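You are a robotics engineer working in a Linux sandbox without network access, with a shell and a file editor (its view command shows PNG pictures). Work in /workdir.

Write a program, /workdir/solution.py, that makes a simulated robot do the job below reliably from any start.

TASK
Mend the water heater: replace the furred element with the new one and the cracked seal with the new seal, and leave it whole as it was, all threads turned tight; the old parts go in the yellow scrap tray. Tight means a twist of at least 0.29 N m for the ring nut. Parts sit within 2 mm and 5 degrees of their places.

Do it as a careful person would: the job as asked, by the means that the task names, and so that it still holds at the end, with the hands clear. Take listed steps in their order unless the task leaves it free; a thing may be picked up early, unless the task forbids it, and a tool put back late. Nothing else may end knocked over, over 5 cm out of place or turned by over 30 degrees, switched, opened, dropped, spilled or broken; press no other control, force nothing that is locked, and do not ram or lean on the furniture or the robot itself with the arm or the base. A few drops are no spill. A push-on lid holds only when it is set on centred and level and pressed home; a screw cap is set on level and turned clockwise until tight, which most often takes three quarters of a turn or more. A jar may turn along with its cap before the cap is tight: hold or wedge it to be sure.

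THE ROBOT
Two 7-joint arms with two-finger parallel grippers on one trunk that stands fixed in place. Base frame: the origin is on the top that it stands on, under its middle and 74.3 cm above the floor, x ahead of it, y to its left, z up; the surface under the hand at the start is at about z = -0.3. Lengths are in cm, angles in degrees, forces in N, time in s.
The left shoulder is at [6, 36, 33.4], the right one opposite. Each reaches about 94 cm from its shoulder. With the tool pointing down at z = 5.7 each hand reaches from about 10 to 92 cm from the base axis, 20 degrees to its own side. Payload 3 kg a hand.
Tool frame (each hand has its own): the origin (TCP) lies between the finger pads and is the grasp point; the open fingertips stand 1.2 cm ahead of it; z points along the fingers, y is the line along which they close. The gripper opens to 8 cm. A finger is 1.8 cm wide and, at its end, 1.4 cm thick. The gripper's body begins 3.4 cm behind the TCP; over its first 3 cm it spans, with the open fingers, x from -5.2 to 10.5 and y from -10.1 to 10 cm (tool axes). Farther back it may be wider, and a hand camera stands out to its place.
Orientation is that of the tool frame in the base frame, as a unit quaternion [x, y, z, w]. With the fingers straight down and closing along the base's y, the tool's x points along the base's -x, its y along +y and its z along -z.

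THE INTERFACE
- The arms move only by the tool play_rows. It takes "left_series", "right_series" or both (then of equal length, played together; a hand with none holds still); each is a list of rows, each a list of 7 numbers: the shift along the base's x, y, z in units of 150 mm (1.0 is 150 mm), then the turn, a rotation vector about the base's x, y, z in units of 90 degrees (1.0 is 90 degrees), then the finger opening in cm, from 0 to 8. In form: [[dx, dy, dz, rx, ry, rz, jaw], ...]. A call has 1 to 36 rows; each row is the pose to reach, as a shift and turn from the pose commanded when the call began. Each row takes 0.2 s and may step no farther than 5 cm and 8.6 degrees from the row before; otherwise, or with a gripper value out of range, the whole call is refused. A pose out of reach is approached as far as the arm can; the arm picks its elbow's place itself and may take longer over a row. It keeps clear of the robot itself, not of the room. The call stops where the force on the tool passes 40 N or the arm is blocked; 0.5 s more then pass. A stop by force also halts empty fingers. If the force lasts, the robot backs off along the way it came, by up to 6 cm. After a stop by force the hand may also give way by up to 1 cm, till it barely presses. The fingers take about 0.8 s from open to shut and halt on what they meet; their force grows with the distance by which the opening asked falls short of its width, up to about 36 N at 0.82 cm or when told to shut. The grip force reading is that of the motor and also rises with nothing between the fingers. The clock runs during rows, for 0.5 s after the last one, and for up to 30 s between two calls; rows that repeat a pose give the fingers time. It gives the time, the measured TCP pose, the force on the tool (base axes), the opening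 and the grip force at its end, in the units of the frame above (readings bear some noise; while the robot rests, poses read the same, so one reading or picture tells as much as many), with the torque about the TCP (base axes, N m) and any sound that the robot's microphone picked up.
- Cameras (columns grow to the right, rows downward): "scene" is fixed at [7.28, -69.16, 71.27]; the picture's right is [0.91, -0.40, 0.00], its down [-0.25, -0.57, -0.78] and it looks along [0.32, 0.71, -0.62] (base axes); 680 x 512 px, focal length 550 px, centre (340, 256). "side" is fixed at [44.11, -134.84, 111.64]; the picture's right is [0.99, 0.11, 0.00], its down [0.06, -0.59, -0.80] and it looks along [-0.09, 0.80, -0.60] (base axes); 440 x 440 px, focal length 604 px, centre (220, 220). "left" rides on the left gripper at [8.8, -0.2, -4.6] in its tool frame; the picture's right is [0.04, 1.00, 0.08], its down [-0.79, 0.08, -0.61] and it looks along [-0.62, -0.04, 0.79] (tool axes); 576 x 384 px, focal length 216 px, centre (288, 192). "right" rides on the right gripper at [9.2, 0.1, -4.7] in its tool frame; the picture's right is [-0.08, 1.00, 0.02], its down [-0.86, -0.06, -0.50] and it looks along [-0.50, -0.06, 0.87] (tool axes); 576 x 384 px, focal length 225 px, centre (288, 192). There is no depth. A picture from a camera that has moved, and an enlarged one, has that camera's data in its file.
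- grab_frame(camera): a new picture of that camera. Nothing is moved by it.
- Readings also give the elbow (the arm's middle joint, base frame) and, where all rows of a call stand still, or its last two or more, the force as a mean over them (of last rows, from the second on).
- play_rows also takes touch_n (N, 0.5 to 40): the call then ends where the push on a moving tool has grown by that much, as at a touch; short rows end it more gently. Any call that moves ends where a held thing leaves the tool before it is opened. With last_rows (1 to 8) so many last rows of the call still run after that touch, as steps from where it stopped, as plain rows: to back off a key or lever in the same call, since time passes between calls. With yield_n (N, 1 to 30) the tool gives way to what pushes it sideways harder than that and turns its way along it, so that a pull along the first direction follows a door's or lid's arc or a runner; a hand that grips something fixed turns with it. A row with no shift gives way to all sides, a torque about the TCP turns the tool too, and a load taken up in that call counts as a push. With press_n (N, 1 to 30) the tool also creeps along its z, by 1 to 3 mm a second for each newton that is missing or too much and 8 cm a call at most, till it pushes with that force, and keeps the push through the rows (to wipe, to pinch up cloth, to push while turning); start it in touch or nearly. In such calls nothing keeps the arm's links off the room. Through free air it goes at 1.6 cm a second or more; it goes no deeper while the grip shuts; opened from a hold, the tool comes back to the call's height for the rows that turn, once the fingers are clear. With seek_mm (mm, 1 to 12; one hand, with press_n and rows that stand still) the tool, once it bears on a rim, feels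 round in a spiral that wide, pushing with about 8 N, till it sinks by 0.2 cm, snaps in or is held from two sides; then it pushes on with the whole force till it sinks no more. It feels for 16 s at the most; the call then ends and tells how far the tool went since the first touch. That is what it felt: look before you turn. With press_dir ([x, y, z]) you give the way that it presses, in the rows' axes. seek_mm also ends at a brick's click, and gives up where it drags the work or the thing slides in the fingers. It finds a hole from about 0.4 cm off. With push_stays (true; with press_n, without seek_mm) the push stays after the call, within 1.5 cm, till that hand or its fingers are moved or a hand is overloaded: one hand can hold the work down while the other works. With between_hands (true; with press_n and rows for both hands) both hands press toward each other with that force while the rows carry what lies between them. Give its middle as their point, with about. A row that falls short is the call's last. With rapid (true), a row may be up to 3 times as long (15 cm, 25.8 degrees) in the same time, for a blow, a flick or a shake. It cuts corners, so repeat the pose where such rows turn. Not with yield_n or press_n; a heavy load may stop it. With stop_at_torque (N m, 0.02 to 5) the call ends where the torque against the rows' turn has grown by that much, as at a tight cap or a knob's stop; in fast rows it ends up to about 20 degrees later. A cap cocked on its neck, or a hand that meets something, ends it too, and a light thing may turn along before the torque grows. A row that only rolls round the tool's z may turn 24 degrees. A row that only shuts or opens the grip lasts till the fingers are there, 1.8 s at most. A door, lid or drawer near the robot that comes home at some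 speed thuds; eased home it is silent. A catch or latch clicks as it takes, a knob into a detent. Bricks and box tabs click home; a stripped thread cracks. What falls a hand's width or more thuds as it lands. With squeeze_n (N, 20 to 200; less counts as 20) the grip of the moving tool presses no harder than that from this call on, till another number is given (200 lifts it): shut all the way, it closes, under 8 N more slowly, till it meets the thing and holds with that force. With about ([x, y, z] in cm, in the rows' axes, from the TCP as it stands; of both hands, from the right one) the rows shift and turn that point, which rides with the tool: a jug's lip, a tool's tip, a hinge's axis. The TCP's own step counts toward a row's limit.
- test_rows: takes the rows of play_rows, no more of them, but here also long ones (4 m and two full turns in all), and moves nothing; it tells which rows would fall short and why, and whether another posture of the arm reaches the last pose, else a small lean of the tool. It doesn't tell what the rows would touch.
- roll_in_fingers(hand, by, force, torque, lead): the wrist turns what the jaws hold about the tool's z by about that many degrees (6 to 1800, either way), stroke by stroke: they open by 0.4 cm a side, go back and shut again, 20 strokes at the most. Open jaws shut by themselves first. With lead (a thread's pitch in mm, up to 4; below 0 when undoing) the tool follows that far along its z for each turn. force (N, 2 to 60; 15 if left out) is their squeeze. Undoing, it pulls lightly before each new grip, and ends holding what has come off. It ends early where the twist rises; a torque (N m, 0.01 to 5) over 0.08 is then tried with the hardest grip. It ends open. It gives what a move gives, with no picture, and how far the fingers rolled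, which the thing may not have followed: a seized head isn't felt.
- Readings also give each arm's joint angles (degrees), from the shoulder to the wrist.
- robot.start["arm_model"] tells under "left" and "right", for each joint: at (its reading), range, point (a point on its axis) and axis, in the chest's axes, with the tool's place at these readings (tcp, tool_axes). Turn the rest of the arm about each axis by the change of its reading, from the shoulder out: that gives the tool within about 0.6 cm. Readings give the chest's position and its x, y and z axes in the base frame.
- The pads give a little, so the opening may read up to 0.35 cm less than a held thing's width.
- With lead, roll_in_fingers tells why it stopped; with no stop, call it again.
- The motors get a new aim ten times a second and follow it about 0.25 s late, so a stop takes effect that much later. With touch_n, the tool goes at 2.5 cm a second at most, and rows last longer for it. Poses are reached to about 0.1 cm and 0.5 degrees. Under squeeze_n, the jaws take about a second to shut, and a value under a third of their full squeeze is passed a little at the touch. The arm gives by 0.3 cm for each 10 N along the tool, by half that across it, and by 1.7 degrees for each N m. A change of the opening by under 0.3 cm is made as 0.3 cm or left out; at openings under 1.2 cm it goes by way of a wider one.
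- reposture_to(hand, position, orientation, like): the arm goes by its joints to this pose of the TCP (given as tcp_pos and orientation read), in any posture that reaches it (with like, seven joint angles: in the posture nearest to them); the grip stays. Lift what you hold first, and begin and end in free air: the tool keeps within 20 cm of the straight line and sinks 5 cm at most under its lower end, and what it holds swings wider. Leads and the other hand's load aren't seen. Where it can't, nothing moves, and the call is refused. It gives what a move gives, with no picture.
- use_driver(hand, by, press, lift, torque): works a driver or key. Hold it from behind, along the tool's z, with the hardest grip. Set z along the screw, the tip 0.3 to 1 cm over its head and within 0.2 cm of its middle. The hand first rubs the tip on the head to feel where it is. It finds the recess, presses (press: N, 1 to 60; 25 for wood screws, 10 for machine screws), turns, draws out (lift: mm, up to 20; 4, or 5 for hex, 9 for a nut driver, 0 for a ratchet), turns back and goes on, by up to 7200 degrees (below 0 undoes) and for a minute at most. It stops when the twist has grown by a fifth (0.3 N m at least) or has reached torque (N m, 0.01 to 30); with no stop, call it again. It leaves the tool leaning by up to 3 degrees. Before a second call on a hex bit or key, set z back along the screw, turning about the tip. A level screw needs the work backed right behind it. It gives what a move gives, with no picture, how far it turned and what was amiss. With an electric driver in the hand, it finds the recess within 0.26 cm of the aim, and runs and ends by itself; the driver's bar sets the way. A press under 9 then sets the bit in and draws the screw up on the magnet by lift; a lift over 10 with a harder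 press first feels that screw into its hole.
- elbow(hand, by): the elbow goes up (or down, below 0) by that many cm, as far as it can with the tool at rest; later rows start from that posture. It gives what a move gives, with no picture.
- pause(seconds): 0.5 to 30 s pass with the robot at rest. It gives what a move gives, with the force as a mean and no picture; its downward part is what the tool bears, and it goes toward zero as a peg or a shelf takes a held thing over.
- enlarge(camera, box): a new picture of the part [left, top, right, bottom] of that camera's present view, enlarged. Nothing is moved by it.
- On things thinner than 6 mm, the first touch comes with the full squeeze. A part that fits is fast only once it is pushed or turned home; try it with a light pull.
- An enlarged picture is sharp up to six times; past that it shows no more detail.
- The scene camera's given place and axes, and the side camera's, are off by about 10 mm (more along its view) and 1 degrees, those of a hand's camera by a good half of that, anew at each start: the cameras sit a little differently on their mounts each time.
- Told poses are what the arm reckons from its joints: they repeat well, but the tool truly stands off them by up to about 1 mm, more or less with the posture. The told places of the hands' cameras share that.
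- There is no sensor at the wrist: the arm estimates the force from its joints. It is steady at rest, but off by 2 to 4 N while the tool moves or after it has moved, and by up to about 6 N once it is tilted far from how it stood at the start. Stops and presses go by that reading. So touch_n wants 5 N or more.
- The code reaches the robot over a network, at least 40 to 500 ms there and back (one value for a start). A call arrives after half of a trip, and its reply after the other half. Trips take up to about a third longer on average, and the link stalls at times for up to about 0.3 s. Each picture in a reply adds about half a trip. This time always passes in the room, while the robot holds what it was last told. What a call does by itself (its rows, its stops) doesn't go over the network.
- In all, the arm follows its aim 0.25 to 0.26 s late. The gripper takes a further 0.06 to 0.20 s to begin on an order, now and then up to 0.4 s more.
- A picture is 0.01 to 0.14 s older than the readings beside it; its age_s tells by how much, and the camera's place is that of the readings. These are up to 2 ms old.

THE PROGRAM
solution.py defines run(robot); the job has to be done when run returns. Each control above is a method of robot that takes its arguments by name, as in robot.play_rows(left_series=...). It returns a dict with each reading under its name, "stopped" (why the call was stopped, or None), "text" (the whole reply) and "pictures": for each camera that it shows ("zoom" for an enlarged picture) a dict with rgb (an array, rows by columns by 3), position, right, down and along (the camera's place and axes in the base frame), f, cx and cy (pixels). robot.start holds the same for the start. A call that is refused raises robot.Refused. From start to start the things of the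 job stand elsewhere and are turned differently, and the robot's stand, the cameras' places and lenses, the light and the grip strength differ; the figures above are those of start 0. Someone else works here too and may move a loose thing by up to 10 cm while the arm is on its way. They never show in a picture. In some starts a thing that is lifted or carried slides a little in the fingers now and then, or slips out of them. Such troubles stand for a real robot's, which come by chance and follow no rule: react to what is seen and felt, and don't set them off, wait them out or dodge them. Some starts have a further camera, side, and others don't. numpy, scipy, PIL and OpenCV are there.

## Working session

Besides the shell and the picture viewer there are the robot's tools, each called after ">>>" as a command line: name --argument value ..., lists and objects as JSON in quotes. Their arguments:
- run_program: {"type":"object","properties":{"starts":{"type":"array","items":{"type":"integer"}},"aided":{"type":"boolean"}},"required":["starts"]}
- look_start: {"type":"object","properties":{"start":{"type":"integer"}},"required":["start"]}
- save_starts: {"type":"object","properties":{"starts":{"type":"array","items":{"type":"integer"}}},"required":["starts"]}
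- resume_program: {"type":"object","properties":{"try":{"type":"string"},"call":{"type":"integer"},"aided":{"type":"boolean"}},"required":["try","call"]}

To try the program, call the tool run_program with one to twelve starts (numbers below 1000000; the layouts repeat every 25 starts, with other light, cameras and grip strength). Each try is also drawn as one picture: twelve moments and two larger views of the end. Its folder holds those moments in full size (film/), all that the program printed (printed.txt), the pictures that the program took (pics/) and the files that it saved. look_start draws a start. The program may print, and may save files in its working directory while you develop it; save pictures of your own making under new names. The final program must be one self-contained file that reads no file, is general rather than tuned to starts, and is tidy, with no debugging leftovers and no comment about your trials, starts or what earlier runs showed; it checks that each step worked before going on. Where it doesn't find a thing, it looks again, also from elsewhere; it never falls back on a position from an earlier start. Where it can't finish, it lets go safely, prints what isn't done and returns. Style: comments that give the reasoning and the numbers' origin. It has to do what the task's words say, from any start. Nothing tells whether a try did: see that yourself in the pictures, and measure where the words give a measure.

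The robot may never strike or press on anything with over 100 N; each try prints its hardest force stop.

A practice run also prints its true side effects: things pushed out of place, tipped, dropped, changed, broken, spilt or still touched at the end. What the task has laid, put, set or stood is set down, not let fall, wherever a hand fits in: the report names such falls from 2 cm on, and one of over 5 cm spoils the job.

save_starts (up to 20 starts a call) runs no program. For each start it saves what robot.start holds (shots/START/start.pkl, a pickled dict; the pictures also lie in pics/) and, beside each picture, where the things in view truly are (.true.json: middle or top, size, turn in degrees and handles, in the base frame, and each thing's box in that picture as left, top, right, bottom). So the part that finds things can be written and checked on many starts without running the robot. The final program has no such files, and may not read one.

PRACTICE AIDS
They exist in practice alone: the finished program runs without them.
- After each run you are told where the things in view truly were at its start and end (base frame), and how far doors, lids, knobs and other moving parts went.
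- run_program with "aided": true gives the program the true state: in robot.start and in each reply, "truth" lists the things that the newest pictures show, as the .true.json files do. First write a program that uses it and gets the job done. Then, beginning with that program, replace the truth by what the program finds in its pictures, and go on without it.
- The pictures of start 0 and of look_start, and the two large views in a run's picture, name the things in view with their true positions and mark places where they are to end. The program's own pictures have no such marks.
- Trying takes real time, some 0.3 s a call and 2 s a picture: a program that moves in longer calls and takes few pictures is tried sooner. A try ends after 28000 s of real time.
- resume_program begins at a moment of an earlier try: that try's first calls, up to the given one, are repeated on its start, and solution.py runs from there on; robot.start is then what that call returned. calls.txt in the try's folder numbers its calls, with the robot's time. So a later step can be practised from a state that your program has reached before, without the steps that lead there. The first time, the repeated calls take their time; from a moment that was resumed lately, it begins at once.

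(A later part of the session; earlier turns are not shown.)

```bash
cd /workdir && grep -n -B3 -A3 "the force on the tool" runs/076_start319/log.txt | cut -c1-170 | tail -60; grep -i "force\|N\b" runs/076_start319/calls.txt runs/076_start319/printed.txt | head
```

```text
41:[172 37]       r [26.92, -9.48, 14.42] F [-0.2, 1.0, -0.4] T 0.13 gap 6.11 28.3 [  55  -13   -4  168   -2   26 -154] [8] the force on the tool   
42-[190 37]       r [26.81, -9.45, 15.42] F [1.0, -0.2, -2.0] T 0.02 gap 6.04 28.0 [  56  -16   -4  167   -3   28 -153] [8]   
43-[194 37]       r [26.82, -9.48, 23.85] F [0.2, 1.3, -0.4] T -0.03 gap 6.04 27.7 [  55  -30   -4  164   -3   47 -153] [32]   
44-[194 37]   saw#17 ring nut  [26.72 -9.54 20.38] lean 0.2 yaw -4.7 s 1.064 [1.] ERR [-0.08  0.06 -0.06] tilt 0 dyaw -20.7
--
49-[208 38]    in hand [-0.01 -0.    0.02] [-0.  -0.2 -0. ]
50-[212 38]       r [53.77, -9.54, 3.47] F [-0.1, 3.2, -1.9] T 0.07 gap 6.04 27.2 [ 36  31  -6 126   7  24  -7] [6.0]   
51-[212 38]    lower False -0.05
52:[215 38]       r [53.77, -9.5, 2.88] F [-0.6, 1.4, -0.2] T 0.09 gap 6.04 27.2 [ 35  32  -5 126   7  23  -8] [6.0] the force on the tool   
53-[215 38]    lower True -0.04
54-[218 38]   saw#19 ring nut  [ 54.19 -10.    -0.6 ] lean 0.4 yaw 180.0 s 1.064 [0.93] ERR [ 0.11  0.01 -0.04] tilt 0 dyaw -20.0
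55-[218 38] == put the furred element in the tray call 104
--
70-[254 44]    in hand [-0.05  0.04 -0.02] [-0.   0.1 -0. ]
71-[258 44]       r [30.54, 19.45, 11.31] F [1.5, 1.4, -2.4] T -0.03 gap 2.9 28.3 [ 40  34  33 110 -49  53 -51] [6.0]   
72-[258 44]    lower False -0.01
73:[260 44]       r [30.55, 19.48, 10.73] F [1.0, 1.8, -3.1] T -0.08 gap 2.9 28.5 [ 40  35  32 110 -50  53 -51] [6.0] the force on the tool   
74-[260 44]    lower True 0.01
75-[264 44]   saw#26 furred element  [30.57 19.51 -0.2 ] lean 0.2 yaw 79.2 s 1.064 [0.9] ERR [ 0.05  0.01 -0.25] tilt 0 dyaw -0.8
76-[264 44] == put the cracked seal in the tray call 130
--
89-[306 52]    in hand [-0.01  0.02 -0.01] [ 0.1  0.  -0. ]
90-[310 52]       r [20.8, 20.63, 2.09] F [0.9, 1.9, -0.3] T -0.01 gap 0.46 27.6 [ 62  38  12 117 -15  26 -44] [6.0]   
91-[310 52]    lower False -0.01
92:[312 52]       r [20.76, 20.65, 1.52] F [-2.4, 1.1, -0.7] T 0.04 gap 0.46 28.2 [ 63  38  12 117 -16  26 -44] [6.0] the force on the tool   
93-[312 52]    lower True 0.02
94-[316 52]   saw#33 cracked seal  [19.03 19.21 -0.14] lean 0.2 yaw -20.8 s 1.064 [0.94] ERR [0.03 0.01 0.04] tilt 0 dyaw 0.2
95-[316 52] == fit the new seal call 158
--
122-[408 64]    in hand [ 0.01 -0.02  0.03] [-0.1  0.  -0. ]
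123-[410 65]   saw#46 new seal  [26.82 -9.49 12.6 ] lean 0.2 yaw -63.9 s 1.064 [0.9] ERR [ 0.02  0.02 -0.02] tilt 1 dyaw -71.9
124-[410 65]    in hand [ 0.01  0.   -0.04] [-0.2  0.  -0. ]
125:[414 65]       l [27.85, -11.55, 13.19] F [-1.1, 0.3, 2.0] T -0.08 gap 0.43 28.1 [ 38  17  27 132 -14  34 -78] [6.0] the force on the tool   
126-[414 65]    lower True -0.07
127-[418 65]   saw#47 new seal  [26.85 -9.55 11.48] lean 0.2 yaw -63.9 s 1.064 [0.9] ERR [-0.05 -0.05 -0.04] tilt 0 dyaw -71.9
128-[418 65]   seat new seal [ 0.01 -0.03 -0.06] lean 0.2 twist -0.0
--
142-[465 72]    in hand [0.02 0.01 0.  ] [ 0.   0.1 -0.1]
143-[469 72]       r [47.81, -27.64, 11.07] F [-2.6, 1.3, -2.4] T -0.19 gap 2.84 28.0 [-97  85  66 144 -25  39 -96] [6.0]   
144-[469 72]    lower False 0.0
145:[472 72]       r [47.82, -27.56, 10.4] F [-1.6, 1.9, -0.3] T -0.19 gap 2.84 28.1 [-96  85  65 144 -26  39 -96] [6.0] the force on the tool   
146-[472 72]    lower True -0.07
147-[476 72]   saw#53 new element  [ 47.92 -27.6   -0.6 ] lean 0.2 yaw 90.0 s 1.064 [0.95] ERR [ 0.02  0.02 -0.25] tilt 0 dyaw 79.0
148-[476 72] == fit the new element call 243
--
166-[521 74]       r [26.83, -9.51, 17.8] F [1.7, 1.4, -2.2] T -0.01 gap 2.9 28.0 [ 26 -23  31 166  20  35  -9] [6.0]   
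167-[523 74]       r [26.91, -9.57, 15.69] F [-0.8, 1.7, -1.5] T 0.05 gap 2.9 28.2 [ 25 -18  32 167  20  30  -8] [6.0]   
168-[523 74]    lower False -0.02
169:[525 74]       r [26.79, -9.54, 15.07] F [-1.2, 2.8, -3.8] T 0.06 gap 2.9 28.4 [ 24 -17  32 167  19  28  -8] [6.0] the force on the tool   
170-[525 74]    lower True -0.04
171-[529 74]   saw#60 new element  [26.77 -9.56  4.05] lean 0.3 yaw -3.9 s 1.064 [0.95] ERR [-0.   -0.04 -0.3 ] tilt 0 dyaw -0.9
172-[529 74]   saw#60 new element pins [26.77 -9.56  4.05] lean 0.3 yaw -3.9 s 1.064 [1.] ERR [-0.   -0.04 -0.3 ] tilt 0 dyaw -0.9
--
190-[568 76]       r [26.88, -9.54, 15.91] F [1.1, 2.7, -1.5] T 0.05 gap 6.07 28.0 [ 23 -19  34 166  20  32 -48] [6.0]   
191-[569 76]       r [26.85, -9.56, 15.57] F [0.4, 1.9, -2.4] T 0.05 gap 6.07 27.8 [ 23 -18  34 166  20  31 -48] [6.0]   
192-[569 76]    lower False -0.03
193:[571 76]       r [26.87, -9.54, 14.55] F [-0.6, 1.0, 0.7] T 0.06 gap 6.07 27.4 [ 22 -16  34 166  19  28 -48] [6.0] the force on the tool   
194-[571 76]    lower True -0.45
195-[587 76]       r [26.87, -9.5, 14.85] F [-0.9, 4.4, 0.9] T -0.08 gap 6.07 28.2 [  7 -21  53 166  33  31  42] [0.35]   
196-[606 76]       r [26.89, -9.5, 14.62] F [3.1, 1.6, -0.8] T -0.08 gap 6.07 27.6 [  7 -20  53 166  33  30  43] [0.35]   
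runs/076_start319/printed.txt:The heater is mended, and the old parts are in the tray.
```

```bash
cd /workdir && sed -n '30,43p;195,215p' runs/076_start319/log.txt | cut -c1-170; sed -n '56,96p' runs/076_start319/calls.txt | tr '\n' ';' | sed 's/ s play_rows//g'; grep -l "hardest at" runs/*/printed.txt 2>/dev/null | head -3; grep -h "passed its limit" runs/*/*.txt | cut -c1-300 | sort | uniq -c | sort -rn | head -5
```

```text
[76 33]   saw#12 new element  [ 37.72 -17.2    1.1 ] lean 85.0 yaw -23.9 s 1.064 [0.87 0.84 0.86 0.9  0.95] ERR [-0.28  0.18 -0.07] tilt 85 dyaw 27.1
[76 34]   find new seal 12 [(0.87, [16.0, -20.0, -1.0]), (0.52, [25.0, -3.0, -0.0]), (0.45, [34.0, 23.0, 1.0])]
[76 36]   saw#13 new seal  [ 15.97 -20.37  -0.94] lean 2.3 yaw -0.0 s 1.064 [0.8  0.88 0.76 0.95 0.72] ERR [-0.14  0.11 -0.36] tilt 0 dyaw -71.0
[76 36] == take the ring nut off call 46
[98 36]   survey 1 []
[103 37]   go right [26.9 -9.5 13.7] [25.0, array([-0., 20.,  0.])] cost 6.2 [ 3.4  0.  20. ]
[106 37]   saw#15 ring nut  [26.91 -9.48 10.25] lean 0.3 yaw -4.7 s 1.064 [0.96] ERR [0.11 0.02 0.01] tilt 0 dyaw 0.3
[107 37]   saw#16 ring nut  [26.91 -9.48 10.25] lean 0.3 yaw -4.7 s 1.064 [0.95 0.96] ERR [0.11 0.03 0.01] tilt 0 dyaw 0.3
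[120 37]       r [26.92, -9.46, 13.89] F [0.0, 0.2, 0.1] T 0.04 gap 6.11 27.2 [  51  -12    1  168    1   25 -156] [8] the force on the tool   
[138 37]       r [26.9, -9.49, 14.07] F [1.3, 1.8, -0.6] T 0.12 gap 6.04 27.3 [  52  -13   -1  168    0   25 -156] [8] the force on the tool   
[155 37]       r [26.86, -9.49, 14.24] F [-1.6, 2.3, -2.2] T 0.08 gap 6.17 28.5 [  54  -13   -3  168   -1   25 -154] [8] the force on the tool   
[172 37]       r [26.92, -9.48, 14.42] F [-0.2, 1.0, -0.4] T 0.13 gap 6.11 28.3 [  55  -13   -4  168   -2   26 -154] [8] the force on the tool   
[190 37]       r [26.81, -9.45, 15.42] F [1.0, -0.2, -2.0] T 0.02 gap 6.04 28.0 [  56  -16   -4  167   -3   28 -153] [8]   
[194 37]       r [26.82, -9.48, 23.85] F [0.2, 1.3, -0.4] T -0.03 gap 6.04 27.7 [  55  -30   -4  164   -3   47 -153] [32]   
[587 76]       r [26.87, -9.5, 14.85] F [-0.9, 4.4, 0.9] T -0.08 gap 6.07 28.2 [  7 -21  53 166  33  31  42] [0.35]   
[606 76]       r [26.89, -9.5, 14.62] F [3.1, 1.6, -0.8] T -0.08 gap 6.07 27.6 [  7 -20  53 166  33  30  43] [0.35]   
[629 76]       r [26.85, -9.51, 14.5] F [0.6, 1.3, -0.2] T -0.02 gap 6.17 27.8 [  7 -20  53 166  32  30  43] [0.35]   
[648 76]       r [26.88, -9.5, 14.28] F [-0.7, -1.0, 0.7] T 0.07 gap 6.04 28.1 [  8 -19  52 166  32  29  43] [0.35]   
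[665 76]       r [26.86, -9.52, 14.09] F [1.3, 1.0, -1.6] T 0.03 gap 6.01 25.4 [ 19 -15  38 167  22  26 -17] [0.35] the torque grew by the  
[671 76]       r [26.82, -9.57, 14.18] F [-2.0, -0.4, -1.4] T -0.07 gap 5.97 27.2 [ 19 -16  38 167  21  28 -16] [0.45] the torque grew by the  
[677 76]       r [26.85, -9.53, 14.12] F [-0.5, 1.1, -0.8] T 0.29 gap 6.01 28.3 [ 19 -16  38 167  22  26 -16] [0.45] the torque grew by the  
[680 76]   saw#67 ring nut  [26.85 -9.47 10.2 ] lean 0.5 yaw -4.4 s 1.064 [0.97] ERR [ 0.06  0.04 -0.04] tilt 0 dyaw 47.6
[680 76]   seat ring nut [ 0.02  0.05 -0.18] lean 0.5 twist -0.0
[680 76] == see that the old parts are still in the tray call 340
[684 76]   survey 1 []
The heater is mended, and the old parts are in the tray.
[686 76] end elbow (38.7, 339.6) press None
56 107.4 s enlarge;57 108.8;58 111.2;59 112.8;60 114.3;61 118.7;62 120.1;63 121.5;64 126.6;65 128.8;66 129.8;67 131.5;68 135.9;69 137.5;70 139.0;71 144.0;72 146.2;73 147.3;74 148.7;75 153.1;76 154.6;77 156.1;78 161.1;79 163.3;80 164.4;81 165.8;82 170.2;83 171.6;84 173.2;85 178.2;86 180.5;87 181.5;88 182.9;89 187.4;90 189.8;91 194.0;92 194.2 s enlarge;93 194.9 s test_rows;94 199.9;95 205.0;96 207.0;      1 Trying again to screw the ring nut on tight: stopped in row 4 (left hand): the force on the tool passed its limit at 54 N (the readings are from after the stop).
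      1 Trying again to screw the ring nut on tight: stopped in row 4 (left hand): the force on the tool passed its limit at 54 N (the readings are from after
      1 Trying again to screw the ring nut on tight: stopped in row 1 (left hand): the force on the tool passed its limit at 40 N (the readings are from after the stop).
      1 Trying again to screw the ring nut on tight: stopped in row 1 (left hand): the force on the tool passed its limit at 40 N (the readings are from after
```

```bash
cd /workdir && grep -n " 57[01]\.[0-9] s\| 47[12]\.[0-9] s\| 52[45]\.[0-9] s\| 41[34]\.[0-9] s\| 21[45]\.[0-9] s\| 26[0]\.[0-9] s\| 31[12]\.[0-9] s" runs/076_start319/calls.txt | tr '\n' ';'; cat > solution.py <<'E'
def run(robot):
    print(robot.start['stopped'])
E
```

```text
101:101 214.7 s play_rows;127:127 260.4 s play_rows;155:155 312.3 s play_rows;211:211 414.3 s play_rows;240:240 471.8 s play_rows;270:270 525.4 s play_rows;298:298 571.3 s play_rows;
```

>>> resume_program --try "076_start319" --call 243

```text
start 319: the program ran to its end; ended at 476 s after 0 calls; force stops 0; side effects: none; picture: runs/077_start319/film.png
truly, at the start (base frame, cm): new seal middle [16.1, -20.5, -0.1], turned 161.0 degrees; new element middle [43.6, -19.6, 1.7], turned -141.0 degrees; ring nut middle [26.8, -9.5, 11.9], turned -95.0 degrees; furred element middle [26.8, -9.5, 10.4], turned -95.0 degrees; yellow scrap tray top [24.5, 19.4, -0.2], turned -111.0 degrees; leaflet middle [50.9, 24.4, 12.9], turned -94.0 degrees; element stand middle [27.1, -30.6, 4.2], turned -18.0 degrees
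truly, at the end (base frame, cm): new seal middle [26.9, -9.5, 12.0], turned 98.0 degrees; new element middle [47.9, -27.6, 5.7], turned -79.0 degrees; ring nut middle [54.1, -10.0, 1.1], turned 110.0 degrees; furred element middle [30.5, 19.5, 6.1], turned -10.0 degrees; cracked seal middle [19.0, 19.2, 0.3], turned -111.0 degrees; yellow scrap tray top [24.5, 19.4, -0.2], turned -111.0 degrees; element stand middle [27.1, -30.6, 4.2], turned -18.0 degrees
None
```

>>> resume_program --try "076_start319" --call 298

```text
start 319: the program ran to its end; ended at 571 s after 0 calls; force stops 1, the hardest at 66 N; side effects: wj ht nut is still touched; picture: runs/078_start319/film.png
truly, at the start (base frame, cm): new seal middle [16.1, -20.5, -0.1], turned 161.0 degrees; new element middle [43.6, -19.6, 1.7], turned -141.0 degrees; ring nut middle [26.8, -9.5, 11.9], turned -95.0 degrees; furred element middle [26.8, -9.5, 10.4], turned -95.0 degrees; yellow scrap tray top [24.5, 19.4, -0.2], turned -111.0 degrees; leaflet middle [50.9, 24.4, 12.9], turned -94.0 degrees; element stand middle [27.1, -30.6, 4.2], turned -18.0 degrees
truly, at the end (base frame, cm): new seal middle [26.9, -9.5, 12.0], turned 98.0 degrees; new element middle [26.8, -9.5, 10.4], turned -93.0 degrees; ring nut middle [26.8, -9.5, 12.8], turned 166.0 degrees; furred element middle [30.5, 19.5, 6.1], turned -10.0 degrees; cracked seal middle [19.0, 19.2, 0.3], turned -111.0 degrees; yellow scrap tray top [24.5, 19.4, -0.2], turned -111.0 degrees; element stand middle [27.1, -30.6, 4.2], turned -18.0 degrees; yellow scrap tray middle [24.5, 19.4, 0.9], turned -111.0 degrees; leaflet middle [50.9, 24.4, 12.9], turned -94.0 degrees
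stopped in row 11 (right hand): the force on the tool passed its limit at 66 N (the readings are from after the stop); the commanded pose is now the measured one
```

```bash
cd /workdir && for d in runs/069_* runs/070_* runs/073_* runs/076_*; do sed -n '/== screw/,$p' $d/log.txt | grep -B1 -m1 "\[0.35\]" | head -1 | awk '{printf "%s%s ", substr($4,1,1), $5}'; done; echo; cat > solution.py <<'E'
def run(robot):
    for k in range(16):
        r = robot.play_rows(right_series=[[0, 0, -0.1 / 15, 0, 0, 0, 0]] * 3)
        t = [t for t in robot.grab_frame(camera='right')['truth'] if t['name'] == 'ring nut']
        print(r['right_tcp_pos'], r['right_force'], r['right_ft_torque'], r['right_finger_gap'], t and (t[0]['centre'], t[0].get('tilt')), (r['stopped'] or '')[30:90])
        if r['stopped'] or r['right_force'][2] > 12: break
E
```

```text
T-0.32 T-0.32 T-0.19 T0.04 T-0.4 T-0.39 T-0.35 T-0.21 T-0.24 T-0.4 T-0.37 T-0.2 T-0.17 T-0.31 T-0.1 T-0.24 T-0.14 T-0.36 T-0.38 T-0.24 T-0.21 T-0.24 T-0.19 T-0.3 T-0.13 T-0.23 T-0.21 T-0.32 T0.06 T-0.31 T-0.31 T-0.45 T-0.4 T-0.16 T-0.21 
```

>>> resume_program --try "076_start319" --call 297 --aided true

```text
start 319: the program ran to its end; ended at 592 s after 32 calls; force stops 0; side effects: wj ht nut is still touched; picture: runs/079_start319/film.png
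truly, at the start (base frame, cm): new seal middle [16.1, -20.5, -0.1], turned 161.0 degrees; new element middle [43.6, -19.6, 1.7], turned -141.0 degrees; ring nut middle [26.8, -9.5, 11.9], turned -95.0 degrees; furred element middle [26.8, -9.5, 10.4], turned -95.0 degrees; yellow scrap tray top [24.5, 19.4, -0.2], turned -111.0 degrees; leaflet middle [50.9, 24.4, 12.9], turned -94.0 degrees; element stand middle [27.1, -30.6, 4.2], turned -18.0 degrees
truly, at the end (base frame, cm): new seal middle [26.9, -9.5, 12.0], turned 98.0 degrees; new element middle [26.8, -9.5, 10.4], turned -93.0 degrees; ring nut middle [26.8, -9.5, 12.8], turned 166.0 degrees; furred element middle [30.5, 19.5, 6.1], turned -10.0 degrees; cracked seal middle [19.0, 19.2, 0.3], turned -111.0 degrees; yellow scrap tray top [24.5, 19.4, -0.2], turned -111.0 degrees; element stand middle [27.1, -30.6, 4.2], turned -18.0 degrees; yellow scrap tray middle [24.5, 19.4, 0.9], turned -111.0 degrees; leaflet middle [50.9, 24.4, 12.9], turned -94.0 degrees
[26.8, -9.54, 15.54] [-1.0, 1.1, -1.2] [-0.11, 0.05, 0.06] 6.07 ([26.8, -9.5, 13.8], 0) 
[26.79, -9.55, 15.44] [-0.6, 0.1, -1.5] [-0.02, 0.07, 0.06] 6.07 ([26.8, -9.5, 13.7], 0) 
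[26.8, -9.55, 15.33] [-1.1, 0.0, -1.7] [-0.03, -0.01, 0.11] 6.07 ([26.8, -9.5, 13.6], 0) 
[26.8, -9.53, 15.21] [-1.1, 0.5, -0.8] [-0.08, 0.0, 0.09] 6.07 ([26.8, -9.5, 13.5], 0) 
[26.8, -9.56, 15.11] [-1.3, 0.9, -1.0] [-0.15, -0.08, 0.06] 6.07 ([26.8, -9.5, 13.4], 0) 
[26.8, -9.55, 15.0] [-0.7, 0.5, -1.0] [-0.14, 0.06, 0.07] 6.07 ([26.8, -9.5, 13.2], 0) 
[26.78, -9.54, 14.89] [-1.4, 0.4, -1.4] [-0.11, -0.01, 0.03] 6.07 ([26.8, -9.5, 13.1], 0) 
[26.79, -9.54, 14.89] [-1.3, 0.5, -1.4] [-0.12, 0.0, 0.03] 6.07 ([26.8, -9.5, 13.1], 0) 
[26.79, -9.55, 14.77] [-1.2, 0.3, -1.5] [-0.11, -0.05, 0.04] 6.07 ([26.8, -9.5, 13.0], 0) 
[26.84, -9.56, 14.64] [-0.2, -0.2, -2.7] [0.02, 0.0, 0.05] 6.07 ([26.8, -9.5, 12.9], 0) 
[26.86, -9.56, 14.56] [1.2, 0.3, -1.5] [-0.06, -0.09, 0.08] 6.07 ([26.8, -9.5, 12.8], 0) 
[26.86, -9.56, 14.56] [-0.5, -0.2, 0.7] [-0.05, -0.07, 0.06] 6.07 ([26.8, -9.5, 12.8], 0) 
[26.86, -9.56, 14.56] [-1.2, -1.2, 3.7] [-0.06, -0.05, 0.06] 6.07 ([26.8, -9.5, 12.8], 0) 
[26.86, -9.56, 14.56] [-1.9, -2.1, 7.0] [-0.06, -0.02, 0.07] 6.07 ([26.8, -9.5, 12.8], 0) 
[26.86, -9.56, 14.56] [-2.9, -3.2, 10.3] [-0.07, -0.01, 0.08] 6.07 ([26.8, -9.5, 12.8], 0) 
[26.86, -9.56, 14.56] [-3.8, -4.1, 13.3] [-0.1, -0.04, 0.09] 6.07 ([26.8, -9.5, 12.8], 0)
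```

```bash
cd /workdir && wc -l dev/src/* && cat dev/src/g_job*
```

```text
   155 dev/src/a_geom.py
   219 dev/src/b_motion.py
   268 dev/src/c_vision.py
    63 dev/src/d_things.py
    49 dev/src/dev_head.py
     9 dev/src/dev_tail.py
   304 dev/src/e_bench.py
   369 dev/src/f_pilot.py
   397 dev/src/g_job.py
   222 dev/src/stub_job.py
     1 dev/src/stub_known.py
  2056 total


# ----------------------------------------------------------------------------
# The job
# ----------------------------------------------------------------------------

HOVER, CLOSE = 9.0, 3.5  # heights over a grip from which the part is measured: the two views lie 15 degrees apart
ATTEMPTS = 15            # for each step: fetching a fallen part and turning it upright may take five
STROKE = 220             # of the wrist's 330 degrees; the rest is left to the elbow's drift
PITCH, THREAD = 0.3, 1.1  # the neck's thread: the distance between its turns, and its length
TIGHT = 0.45             # N m: the 0.29 asked for, and half as much again for the reading's noise


class Job:
    def __init__(self, robot):
        self.robot = robot
        self.bench = Bench()
        self.pilot = Pilot(robot, self.bench)
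        self.scout = Scout(self.pilot, self.bench)
        self.pin_yaw = 0.0  # how the old element's pins stood in the heater

    @property
    def arm(self):
        return self.pilot.arm

    def run(self):
        bench = self.bench
        steps = [('find the heater and the parts', self.look_round),
                 ('take the ring nut off', lambda: self.transfer(bench.nut, self.bench_places)),
                 ('put the furred element in the tray', lambda: self.transfer(bench.old_element, self.tray_places)),
                 ('put the cracked seal in the tray', lambda: self.transfer(bench.old_seal, self.tray_places)),
                 ('fit the new seal', lambda: self.transfer(bench.new_seal, self.heater_places)),
                 ('fit the new element', lambda: self.transfer(bench.new_element, self.heater_places)),
                 ('screw the ring nut on tight', lambda: self.transfer(bench.nut, self.heater_places)),
                 ('see that the old parts are still in the tray', self.tidy_up)]
        del steps[:[n for n, _ in steps].index(STATE.get('step', steps[0][0]))]  # DEV
        try:
            while steps:
                self.persist(*steps[0])
                steps.pop(0)
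            print('The heater is mended, and the old parts are in the tray.')
        except GiveUp as reason:
            print(f'Stopped: {reason}. Not done: ' + '; '.join(name for name, _ in steps) + '.')
        self.withdraw()

    def persist(self, name, attempt):
        """Repeats an attempt at a step till it says that the step is done."""
        self.pilot.tried.clear()
        for _ in range(ATTEMPTS):
            DBG('==', name, 'call', STATE['n']); CHECKPOINT(self, name)  # DEV
            try:
                if attempt():
                    return
            except (Setback, self.robot.Refused, ValueError, cv2.error) as setback:  # the last two: a fit broke down
                if not isinstance(setback, Setback): print('Trying: CRASH', traceback.format_exc())  # DEV
                print(f'Trying again to {name}: {setback}.')
                self.recover()
        raise GiveUp(f'no attempt to {name} worked')

    def look_round(self):
        self.scout.explore()
        self.pin_yaw = turn_between(self.bench.heater.pose, self.bench.old_element.pose)[2]
        for thing in (self.bench.tray, self.bench.new_seal, self.bench.new_element):
            self.require(thing)  # better not to open the heater than to leave it open
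        return True

    def tidy_up(self):
        bench = self.bench
        old_parts = [bench.old_element, bench.old_seal]
        if not self.pilot.load:
            self.scout.survey([bench.tray] + old_parts)
        strays = [part for part in old_parts if part is self.pilot.load or not bench.in_tray(part)]
        if strays:
            self.transfer(self.pilot.load or strays[0], self.tray_places)
        return not strays

    @staticmethod
    def require(thing):
        if not thing.found:
            raise GiveUp(f'the {thing.name} is nowhere to be seen')

    def transfer(self, part, places):
        """Takes a part to one of its places or, where no single grip leads there, to a place on the
        bench from which the next attempt stands a better chance. Returns whether it has arrived."""
        goals = [places, self.bench_places, self.turning_places]
        if not self.pilot.load:
            self.scout.survey(self.bench.loose_things())
            self.require(part)
            if places == self.tray_places and self.bench.in_tray(part):
                return True
            part.unsure = isinstance(part, Element) and lean(part.pose) > 10  # its pins show only when it stands
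            self.pick(part, goals)
        self.measure_load()
        return self.put(part, goals) == places

    # -- where parts go: rows of cost and pose ---------------------------------

    def bench_places(self, part):
        return self.free_places(part, [tip for tip in part.STAGES if tip < 45])

    def turning_places(self, part):
        return self.free_places(part, [tip for tip in part.STAGES if tip > 45])

    def makeshift_places(self, part):
        """Just as it hangs in the fingers, for want of anything better."""
        return self.free_places(part, [lean(self.arm.pose @ self.pilot.in_hand)])

    def free_places(self, part, tips):
        return self.bench.free_places(part, tips, [arm.shoulder for arm in self.pilot.arms])

    def ways_down(self, part, places):
        """The ways to set the held part on a kind of place, the best first. Where it is
        only laid down to be taken anew, it also counts how well it can then be stood up."""
        ways = self.pilot.placings(part, self.arm, self.pilot.in_hand, places(part))
        if places != self.turning_places:
            return ways
        upright = self.bench_places(part)

        def with_next_grip(way):
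            part.pose = way.place
            return way.cost + next((grip.cost for grip in self.pilot.pickings(part, upright, AMPLE)), 100)

        return sorted(itertools.islice(ways, 80), key=with_next_grip)

    def tray_places(self, part):
        """An element stands taller than the gripper clears, so it has to leave room to put the seal in after it."""
        bench = self.bench
        self.require(bench.tray)
        places = [place for tip in part.STAGES for place in bench.tray_places(part, tip)]
        if bench.old_seal not in bench.stack or part is bench.old_seal:
            return places
        _, height, aside = bench.old_seal.grips()[-1]
        in_hand = np.linalg.inv(pointing_down(height * Z) @ shift(aside * Y))
        ways = self.pilot.placings(bench.old_seal, self.arm, in_hand, bench.tray_places(bench.old_seal, 0))
        hands = [carry(way.tool, self.arm.body_points[::3])[:, :2] for way in itertools.islice(ways, 150)]
        if not hands:
            return places
        room = functools.cache(lambda x, y: length(np.array(hands) - (x, y)).min(axis=1).max())
        return [(cost + 5 * max(0, 5 - room(*pose[:2, 3].round(1))) ** 2, pose) for cost, pose in places]

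    def heater_places(self, part):
        """The nut starts on top of its thread. The element's pins are to stand as the old ones did."""
        if part.unsure:
            return []
        seat = shift(THREAD * part.scale * Z * isinstance(part, Nut)) @ self.bench.seat(part)
        held_element = isinstance(self.pilot.load, Element)  # its pins are found only as it is picked up
        return [(0, seat @ turn((self.pin_yaw + yaw) * Z)) for yaw in range(0, 360, 180 if held_element else 20)]

    # -- picking up and setting down ---------------------------------------------

    def approach(self, choices, height):
        """Takes a hand to a height over the best choice that it can reach. Returns that choice, if any."""
        best = list(itertools.islice(choices, 20))
        for choice in sorted(best, key=lambda each: each.arm is not best[0].arm):
            self.pilot.use(choice.arm)
            if not choice.arm.calibrated:
                self.scout.calibrate()
            if self.pilot.travel(choice.tool, height):
                self.pilot.tried.append(choice.tool)
                DBG('  go', choice.arm.name, np.round(place_of(choice.tool), 1), [np.round(v) for v in choice.arm.yaw_and_swing(choice.tool)], 'cost %.1f' % choice.cost, choice.label and np.round(choice.label, 1))  # DEV
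                return choice
        return None

    def pick(self, part, goals):
        """Grips a part so that it can go to the first possible kind of place, and lifts it free."""
        for margin, places in itertools.product((AMPLE, NARROW), goals):
            choice = self.approach(self.pilot.pickings(part, places(part), margin), HOVER)
            if choice:
                break
        else:
            part.found = part in self.bench.stack  # a loose part is to be measured anew
            raise Setback(f'no hand can get at the {part.name}')
        arm, grip, views = self.arm, np.linalg.inv(choice.place) @ choice.tool, []
        arm.set_jaw(part.opening)
        for height in (HOVER, CLOSE):
            arm.move(shift(height * Z) @ part.pose @ grip, pace=2)
            views.append(self.bench.close_up(arm, part, part.pose))
            if not part.locate(views, [part.pose]):
                self.lose(part)
                raise Setback(f'the {part.name} is not where it was')
            if far_apart(part.pose @ grip, choice.tool):
                raise Setback(f'the {part.name} lies otherwise than the grip was chosen for')
        if isinstance(part, Element) and not part.unsure:
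            tool = part.pose @ grip
            part.find_pins(views)
            grip = np.linalg.inv(part.pose) @ tool
        if isinstance(part, Seal) and part in self.bench.stack:
            part.pose = self.bench.seat(part)  # so low a ring shows its height and lean less surely than the heater

        on_heater = length((part.pose - self.bench.seat(part))[:2, 3]) < 1
        if on_heater and isinstance(part, Nut):
            self.unscrew(part)
        else:
            tool = part.pose @ grip
            if self.lower(tool, 0.5) > 0.3:
                raise Setback(f'the fingers met something on the way down to the {part.name}')
            self.shut_on(part)
        self.pilot.load, self.pilot.in_hand = part, np.linalg.inv(arm.pose) @ part.pose
        if part in self.bench.stack:
            self.bench.stack.remove(part)
        # A push fit lets go by 25 N, so a harder pull means that the part has snagged.
        if arm.rise(2 + part.SLEEVE * part.scale * on_heater, pace=0.5, touch_n=32):
            raise Setback(f'the {part.name} does not come free')

    def shut_on(self, part):
        self.arm.set_jaw(0)
        if not part.fills(self.arm.gap):
            raise Setback(f'the fingers shut to {self.arm.gap} cm, which is not the {part.name}')

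    def measure_load(self):
        """Measures how the part now lies in the fingers: it may have slid, or swung about
        their closing line. Returns whether the picture was clear enough for that."""
        pilot, arm, part = self.pilot, self.arm, self.pilot.load
        if arm.gap < part.WIDTH / 2:
            raise Setback(f'the {part.name} has left the fingers')
        part.pose = arm.pose @ pilot.in_hand
        if isinstance(part, Element) and unit(place_of(arm.mount)) @ pilot.in_hand[:3, 2] > np.cos(np.radians(17)):
            part.unsure = True  # seen end on, its head hides all the rest
            return False
        swings = [arm.pose @ turn(angle * Y) @ pilot.in_hand for angle in range(-96, 97, 8)]
        seen = part.locate([self.bench.close_up(arm, part, part.pose)], [part.pose] + swings)
        in_hand = np.linalg.inv(arm.pose) @ part.pose
        DBG('   in hand', np.round(place_of(np.linalg.inv(arm.pose) @ part.pose - pilot.in_hand), 2), np.round(turn_between(pilot.in_hand, np.linalg.inv(arm.pose) @ part.pose), 1))  # DEV
        if abs(np.cross(in_hand[:3, 2], Y) @ place_of(in_hand)) > 1.2:
            return False  # a false fit: the axis of a round part runs between the pads, or they could not hold it
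        pilot.in_hand = in_hand
        return seen

    def lower(self, tool, pace, beyond=0.0, slack=0.3):
        """Goes down to a tool pose, or beyond it, till something bears the hand. Returns the height left.

        The force reading jumps when the arm sets off, so a touch more than slack
        above the pose counts only when it comes again at the same height."""
        arm, last = self.arm, np.inf
        while True:
            try:
                touched = arm.move(shift(-beyond * Z) @ tool, pace, touch_n=TOUCH_N)
            except Overload:  # a hard thing meeting another may jolt the reading past the limit at once
                touched = True
            left = arm.pose[2, 3] - tool[2, 3]
            DBG('   lower', touched, round(left, 2))  # DEV
            if not touched or left < slack or left > last - 0.2:
                return left
            last = left
            arm.move(shift((left + 0.5) * Z) @ tool)

    def land(self, tool, height):
        """Lowers the load from a height over a tool pose, gently for the last 0.6 cm. Returns the height left."""
        self.arm.move(shift(height * Z) @ tool)
        left = 0.6 + self.lower(shift(0.6 * Z) @ tool, 0.3) if height > 1 else 0
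        return left if left > 0.9 else self.lower(tool, 0.12, beyond=0.8)

    def put(self, part, goals):
        """Sets the held part on the first kind of place that can be reached, and returns that kind."""
        pilot, arm, bench = self.pilot, self.arm, self.bench
        for places in goals + [self.makeshift_places]:
            depth = part.SLEEVE * part.scale if places == self.heater_places else 0
            heights = (depth + 3, depth + 0.7) if depth else (HOVER,)  # where it is measured: twice for the heater
            choice = self.approach(self.ways_down(part, places), heights[0])
            if choice:
                break
        else:
            raise GiveUp(f'there is no place to set the {part.name} down')
        if places == self.tray_places and not bench.tray.shows_in(look(arm)):
            before = bench.tray.pose
            self.scout.survey([bench.tray])
            stayed = bench.tray.found and length(place_of(bench.tray.pose - before)) < 1
            if not (stayed and pilot.travel(choice.tool, HOVER)):
                raise Setback('the tray has been moved')
        tool = choice.tool
        for height in heights:
            arm.move(shift(height * Z) @ tool, pace=2)
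            if not self.measure_load() and depth:
                part.unsure = True
                raise Setback(f'the {part.name} cannot be made out in the fingers')
            tool = choice.place @ np.linalg.inv(pilot.in_hand)
            if far_apart(tool, choice.tool):
                raise Setback(f'the {part.name} has slid in the fingers')
        # On the open bench the hand may lean far, and then knows less well how low its load hangs.
        if self.land(tool, depth + 0.6 if depth else 3) > (0.35 if depth else 0.9):
            raise Setback(f'the {part.name} caught on something on the way down')

        pilot.load, part.pose = None, choice.place
        if places == self.heater_places and isinstance(part, Nut):
            self.screw_down(part)
        self.let_go(part)
        view = bench.close_up(arm, part, part.pose)
        if not part.locate([view], [part.pose]):
            self.lose(part)
            raise Setback(f'the {part.name} did not stay where it was put')
        if places == self.heater_places:
            self.check_seat(part, view)
        return places

    def let_go(self, part):
        self.arm.set_jaw(part.release)
        self.arm.rise(5, pace=1)

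    def lose(self, part):
        part.found = False
        part.missed_at.append(place_of(part.pose))
        if part in self.bench.stack:
            self.bench.stack.remove(part)

    def check_seat(self, part, view):
        """The task allows 2 mm and 5 degrees. Seal and element may ride higher till the nut draws them down."""
        if isinstance(part, Element):
            part.find_pins([view])
        seat = self.bench.seat(part) @ turn(self.pin_yaw * Z)
        neck = (SEAL_SEAT - part.SEAT) * part.scale * Z
        offset = carry(part.pose, neck) - carry(seat, neck)
        twist = wrap(turn_between(seat, part.pose)[2], 180) * isinstance(part, Element)
        DBG('  seat', part.name, np.round(offset, 2), 'lean %.1f twist %.1f' % (lean(part.pose), twist))  # DEV
        if (length(offset[:2]) > 0.2 or offset[2] > (0.2 if isinstance(part, Nut) else 0.35)
                or lean(part.pose) > 6 or abs(twist) > 3):
            raise Setback(f'the {part.name} does not sit right')
        self.bench.stack.append(part)

    # -- the ring nut ------------------------------------------------------------

    def regrip(self, nut, yaw):
        """Takes a new grip on the nut, turned by yaw from the middle of the wrist's range."""
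        place = np.r_[self.bench.heater.pose[:2, 3], nut.pose[2, 3] + nut.grips()[0][1]]
        tool = pointing_down(place, self.arm.middle_yaw(place) + yaw)
        self.arm.set_jaw(nut.opening)
        self.arm.move(shift((self.arm.pose[2, 3] - place[2]) * Z) @ tool)
        self.arm.move(tool, pace=1)
        self.shut_on(nut)

    def twist(self, nut, angle, pace, **options):
        """Turns the gripped nut along its thread. Returns whether a torque that was asked for stopped it."""
        arm, seat = self.arm, self.bench.seat(nut)
        before = arm.yaw_and_swing(arm.pose)[0]
        stopped = arm.roll(angle, pace, PITCH, **options)
        rise = nut.pose[2, 3] - seat[2, 3] + PITCH * (arm.yaw_and_swing(arm.pose)[0] - before) / 360
        nut.pose = shift(np.clip(rise, 0, THREAD * nut.scale) * Z) @ seat
        return stopped

    def unscrew(self, nut):
        """Turns the nut anticlockwise, stroke by stroke, till it follows a light pull. Ends holding it."""
        for _ in range(2 * int(THREAD / PITCH * 360 / STROKE + 1)):  # twice what the thread takes
            with contextlib.suppress(Overload):  # an arm that grips a fixed thing may shudder; a new grip ends it
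                self.regrip(nut, -STROKE / 2)
                self.twist(nut, STROKE, 12)
                if not self.arm.rise(0.8, pace=0.1, touch_n=8):
                    nut.pose = shift(0.8 * Z) @ nut.pose
                    return
        raise Setback('the ring nut does not come off')

    def screw_down(self, nut):
        """Turns the nut clockwise till it has stopped the hand three times running. A fast stroke
        is also stopped by the jolt of setting off, so only slow turns from a new grip prove it tight."""
        arm, refusals, yaw = self.arm, 0, -STROKE / 2
        for _ in range(40):
            if yaw < 20 - STROKE / 2:
                yaw = STROKE / 2
            with contextlib.suppress(Overload):
                self.regrip(nut, yaw)
                if refusals:
                    stopped = self.twist(nut, -15, 1.5, stop_at_torque=TIGHT)
                else:
                    stopped = self.twist(nut, -STROKE / 2 - yaw, 7, stop_at_torque=0.35)
                refusals = refusals + 1 if stopped else 0
            if refusals == 3:
                return
            yaw = arm.yaw_and_swing(arm.pose)[0] - arm.middle_yaw(place_of(arm.pose))
        raise Setback('the ring nut does not come tight')

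    # -- when something has gone wrong ---------------------------------------------

    def recover(self):
        """Gets the hand clear after a setback, and notes a part that it has lost."""
        pilot, arm = self.pilot, self.arm
        arm.read(self.robot.pause(seconds=2))  # what has fallen comes to rest
        if pilot.load and arm.gap < 0.5 * pilot.load.WIDTH:
            pilot.load.pose = arm.pose @ pilot.in_hand
            self.lose(pilot.load)
            pilot.load = None
        with contextlib.suppress(Setback, self.robot.Refused):  # the next attempt starts from wherever the hand is
            if not pilot.load:
                arm.set_jaw(max(arm.jaw, arm.gap + 1))
            arm.rise(np.clip(self.bench.level + 25 - arm.pose[2, 3], 0, 10), pace=1)

    def withdraw(self):
        """Sets down by touch whatever is still held, and lifts the hand clear."""
        pilot, arm, part = self.pilot, self.arm, self.pilot.load
        with contextlib.suppress(Setback, self.robot.Refused):
            if part:
                places = self.bench_places(part) + self.turning_places(part) + self.makeshift_places(part)
                self.approach(pilot.placings(part, arm, pilot.in_hand, places), HOVER)
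                self.lower(shift((self.bench.level - arm.pose[2, 3]) * Z) @ arm.pose, 0.3)
                self.let_go(part)
            arm.rise(max(0, self.bench.level + 35 - arm.pose[2, 3]))


def run(robot):
    Job(robot).run()
```

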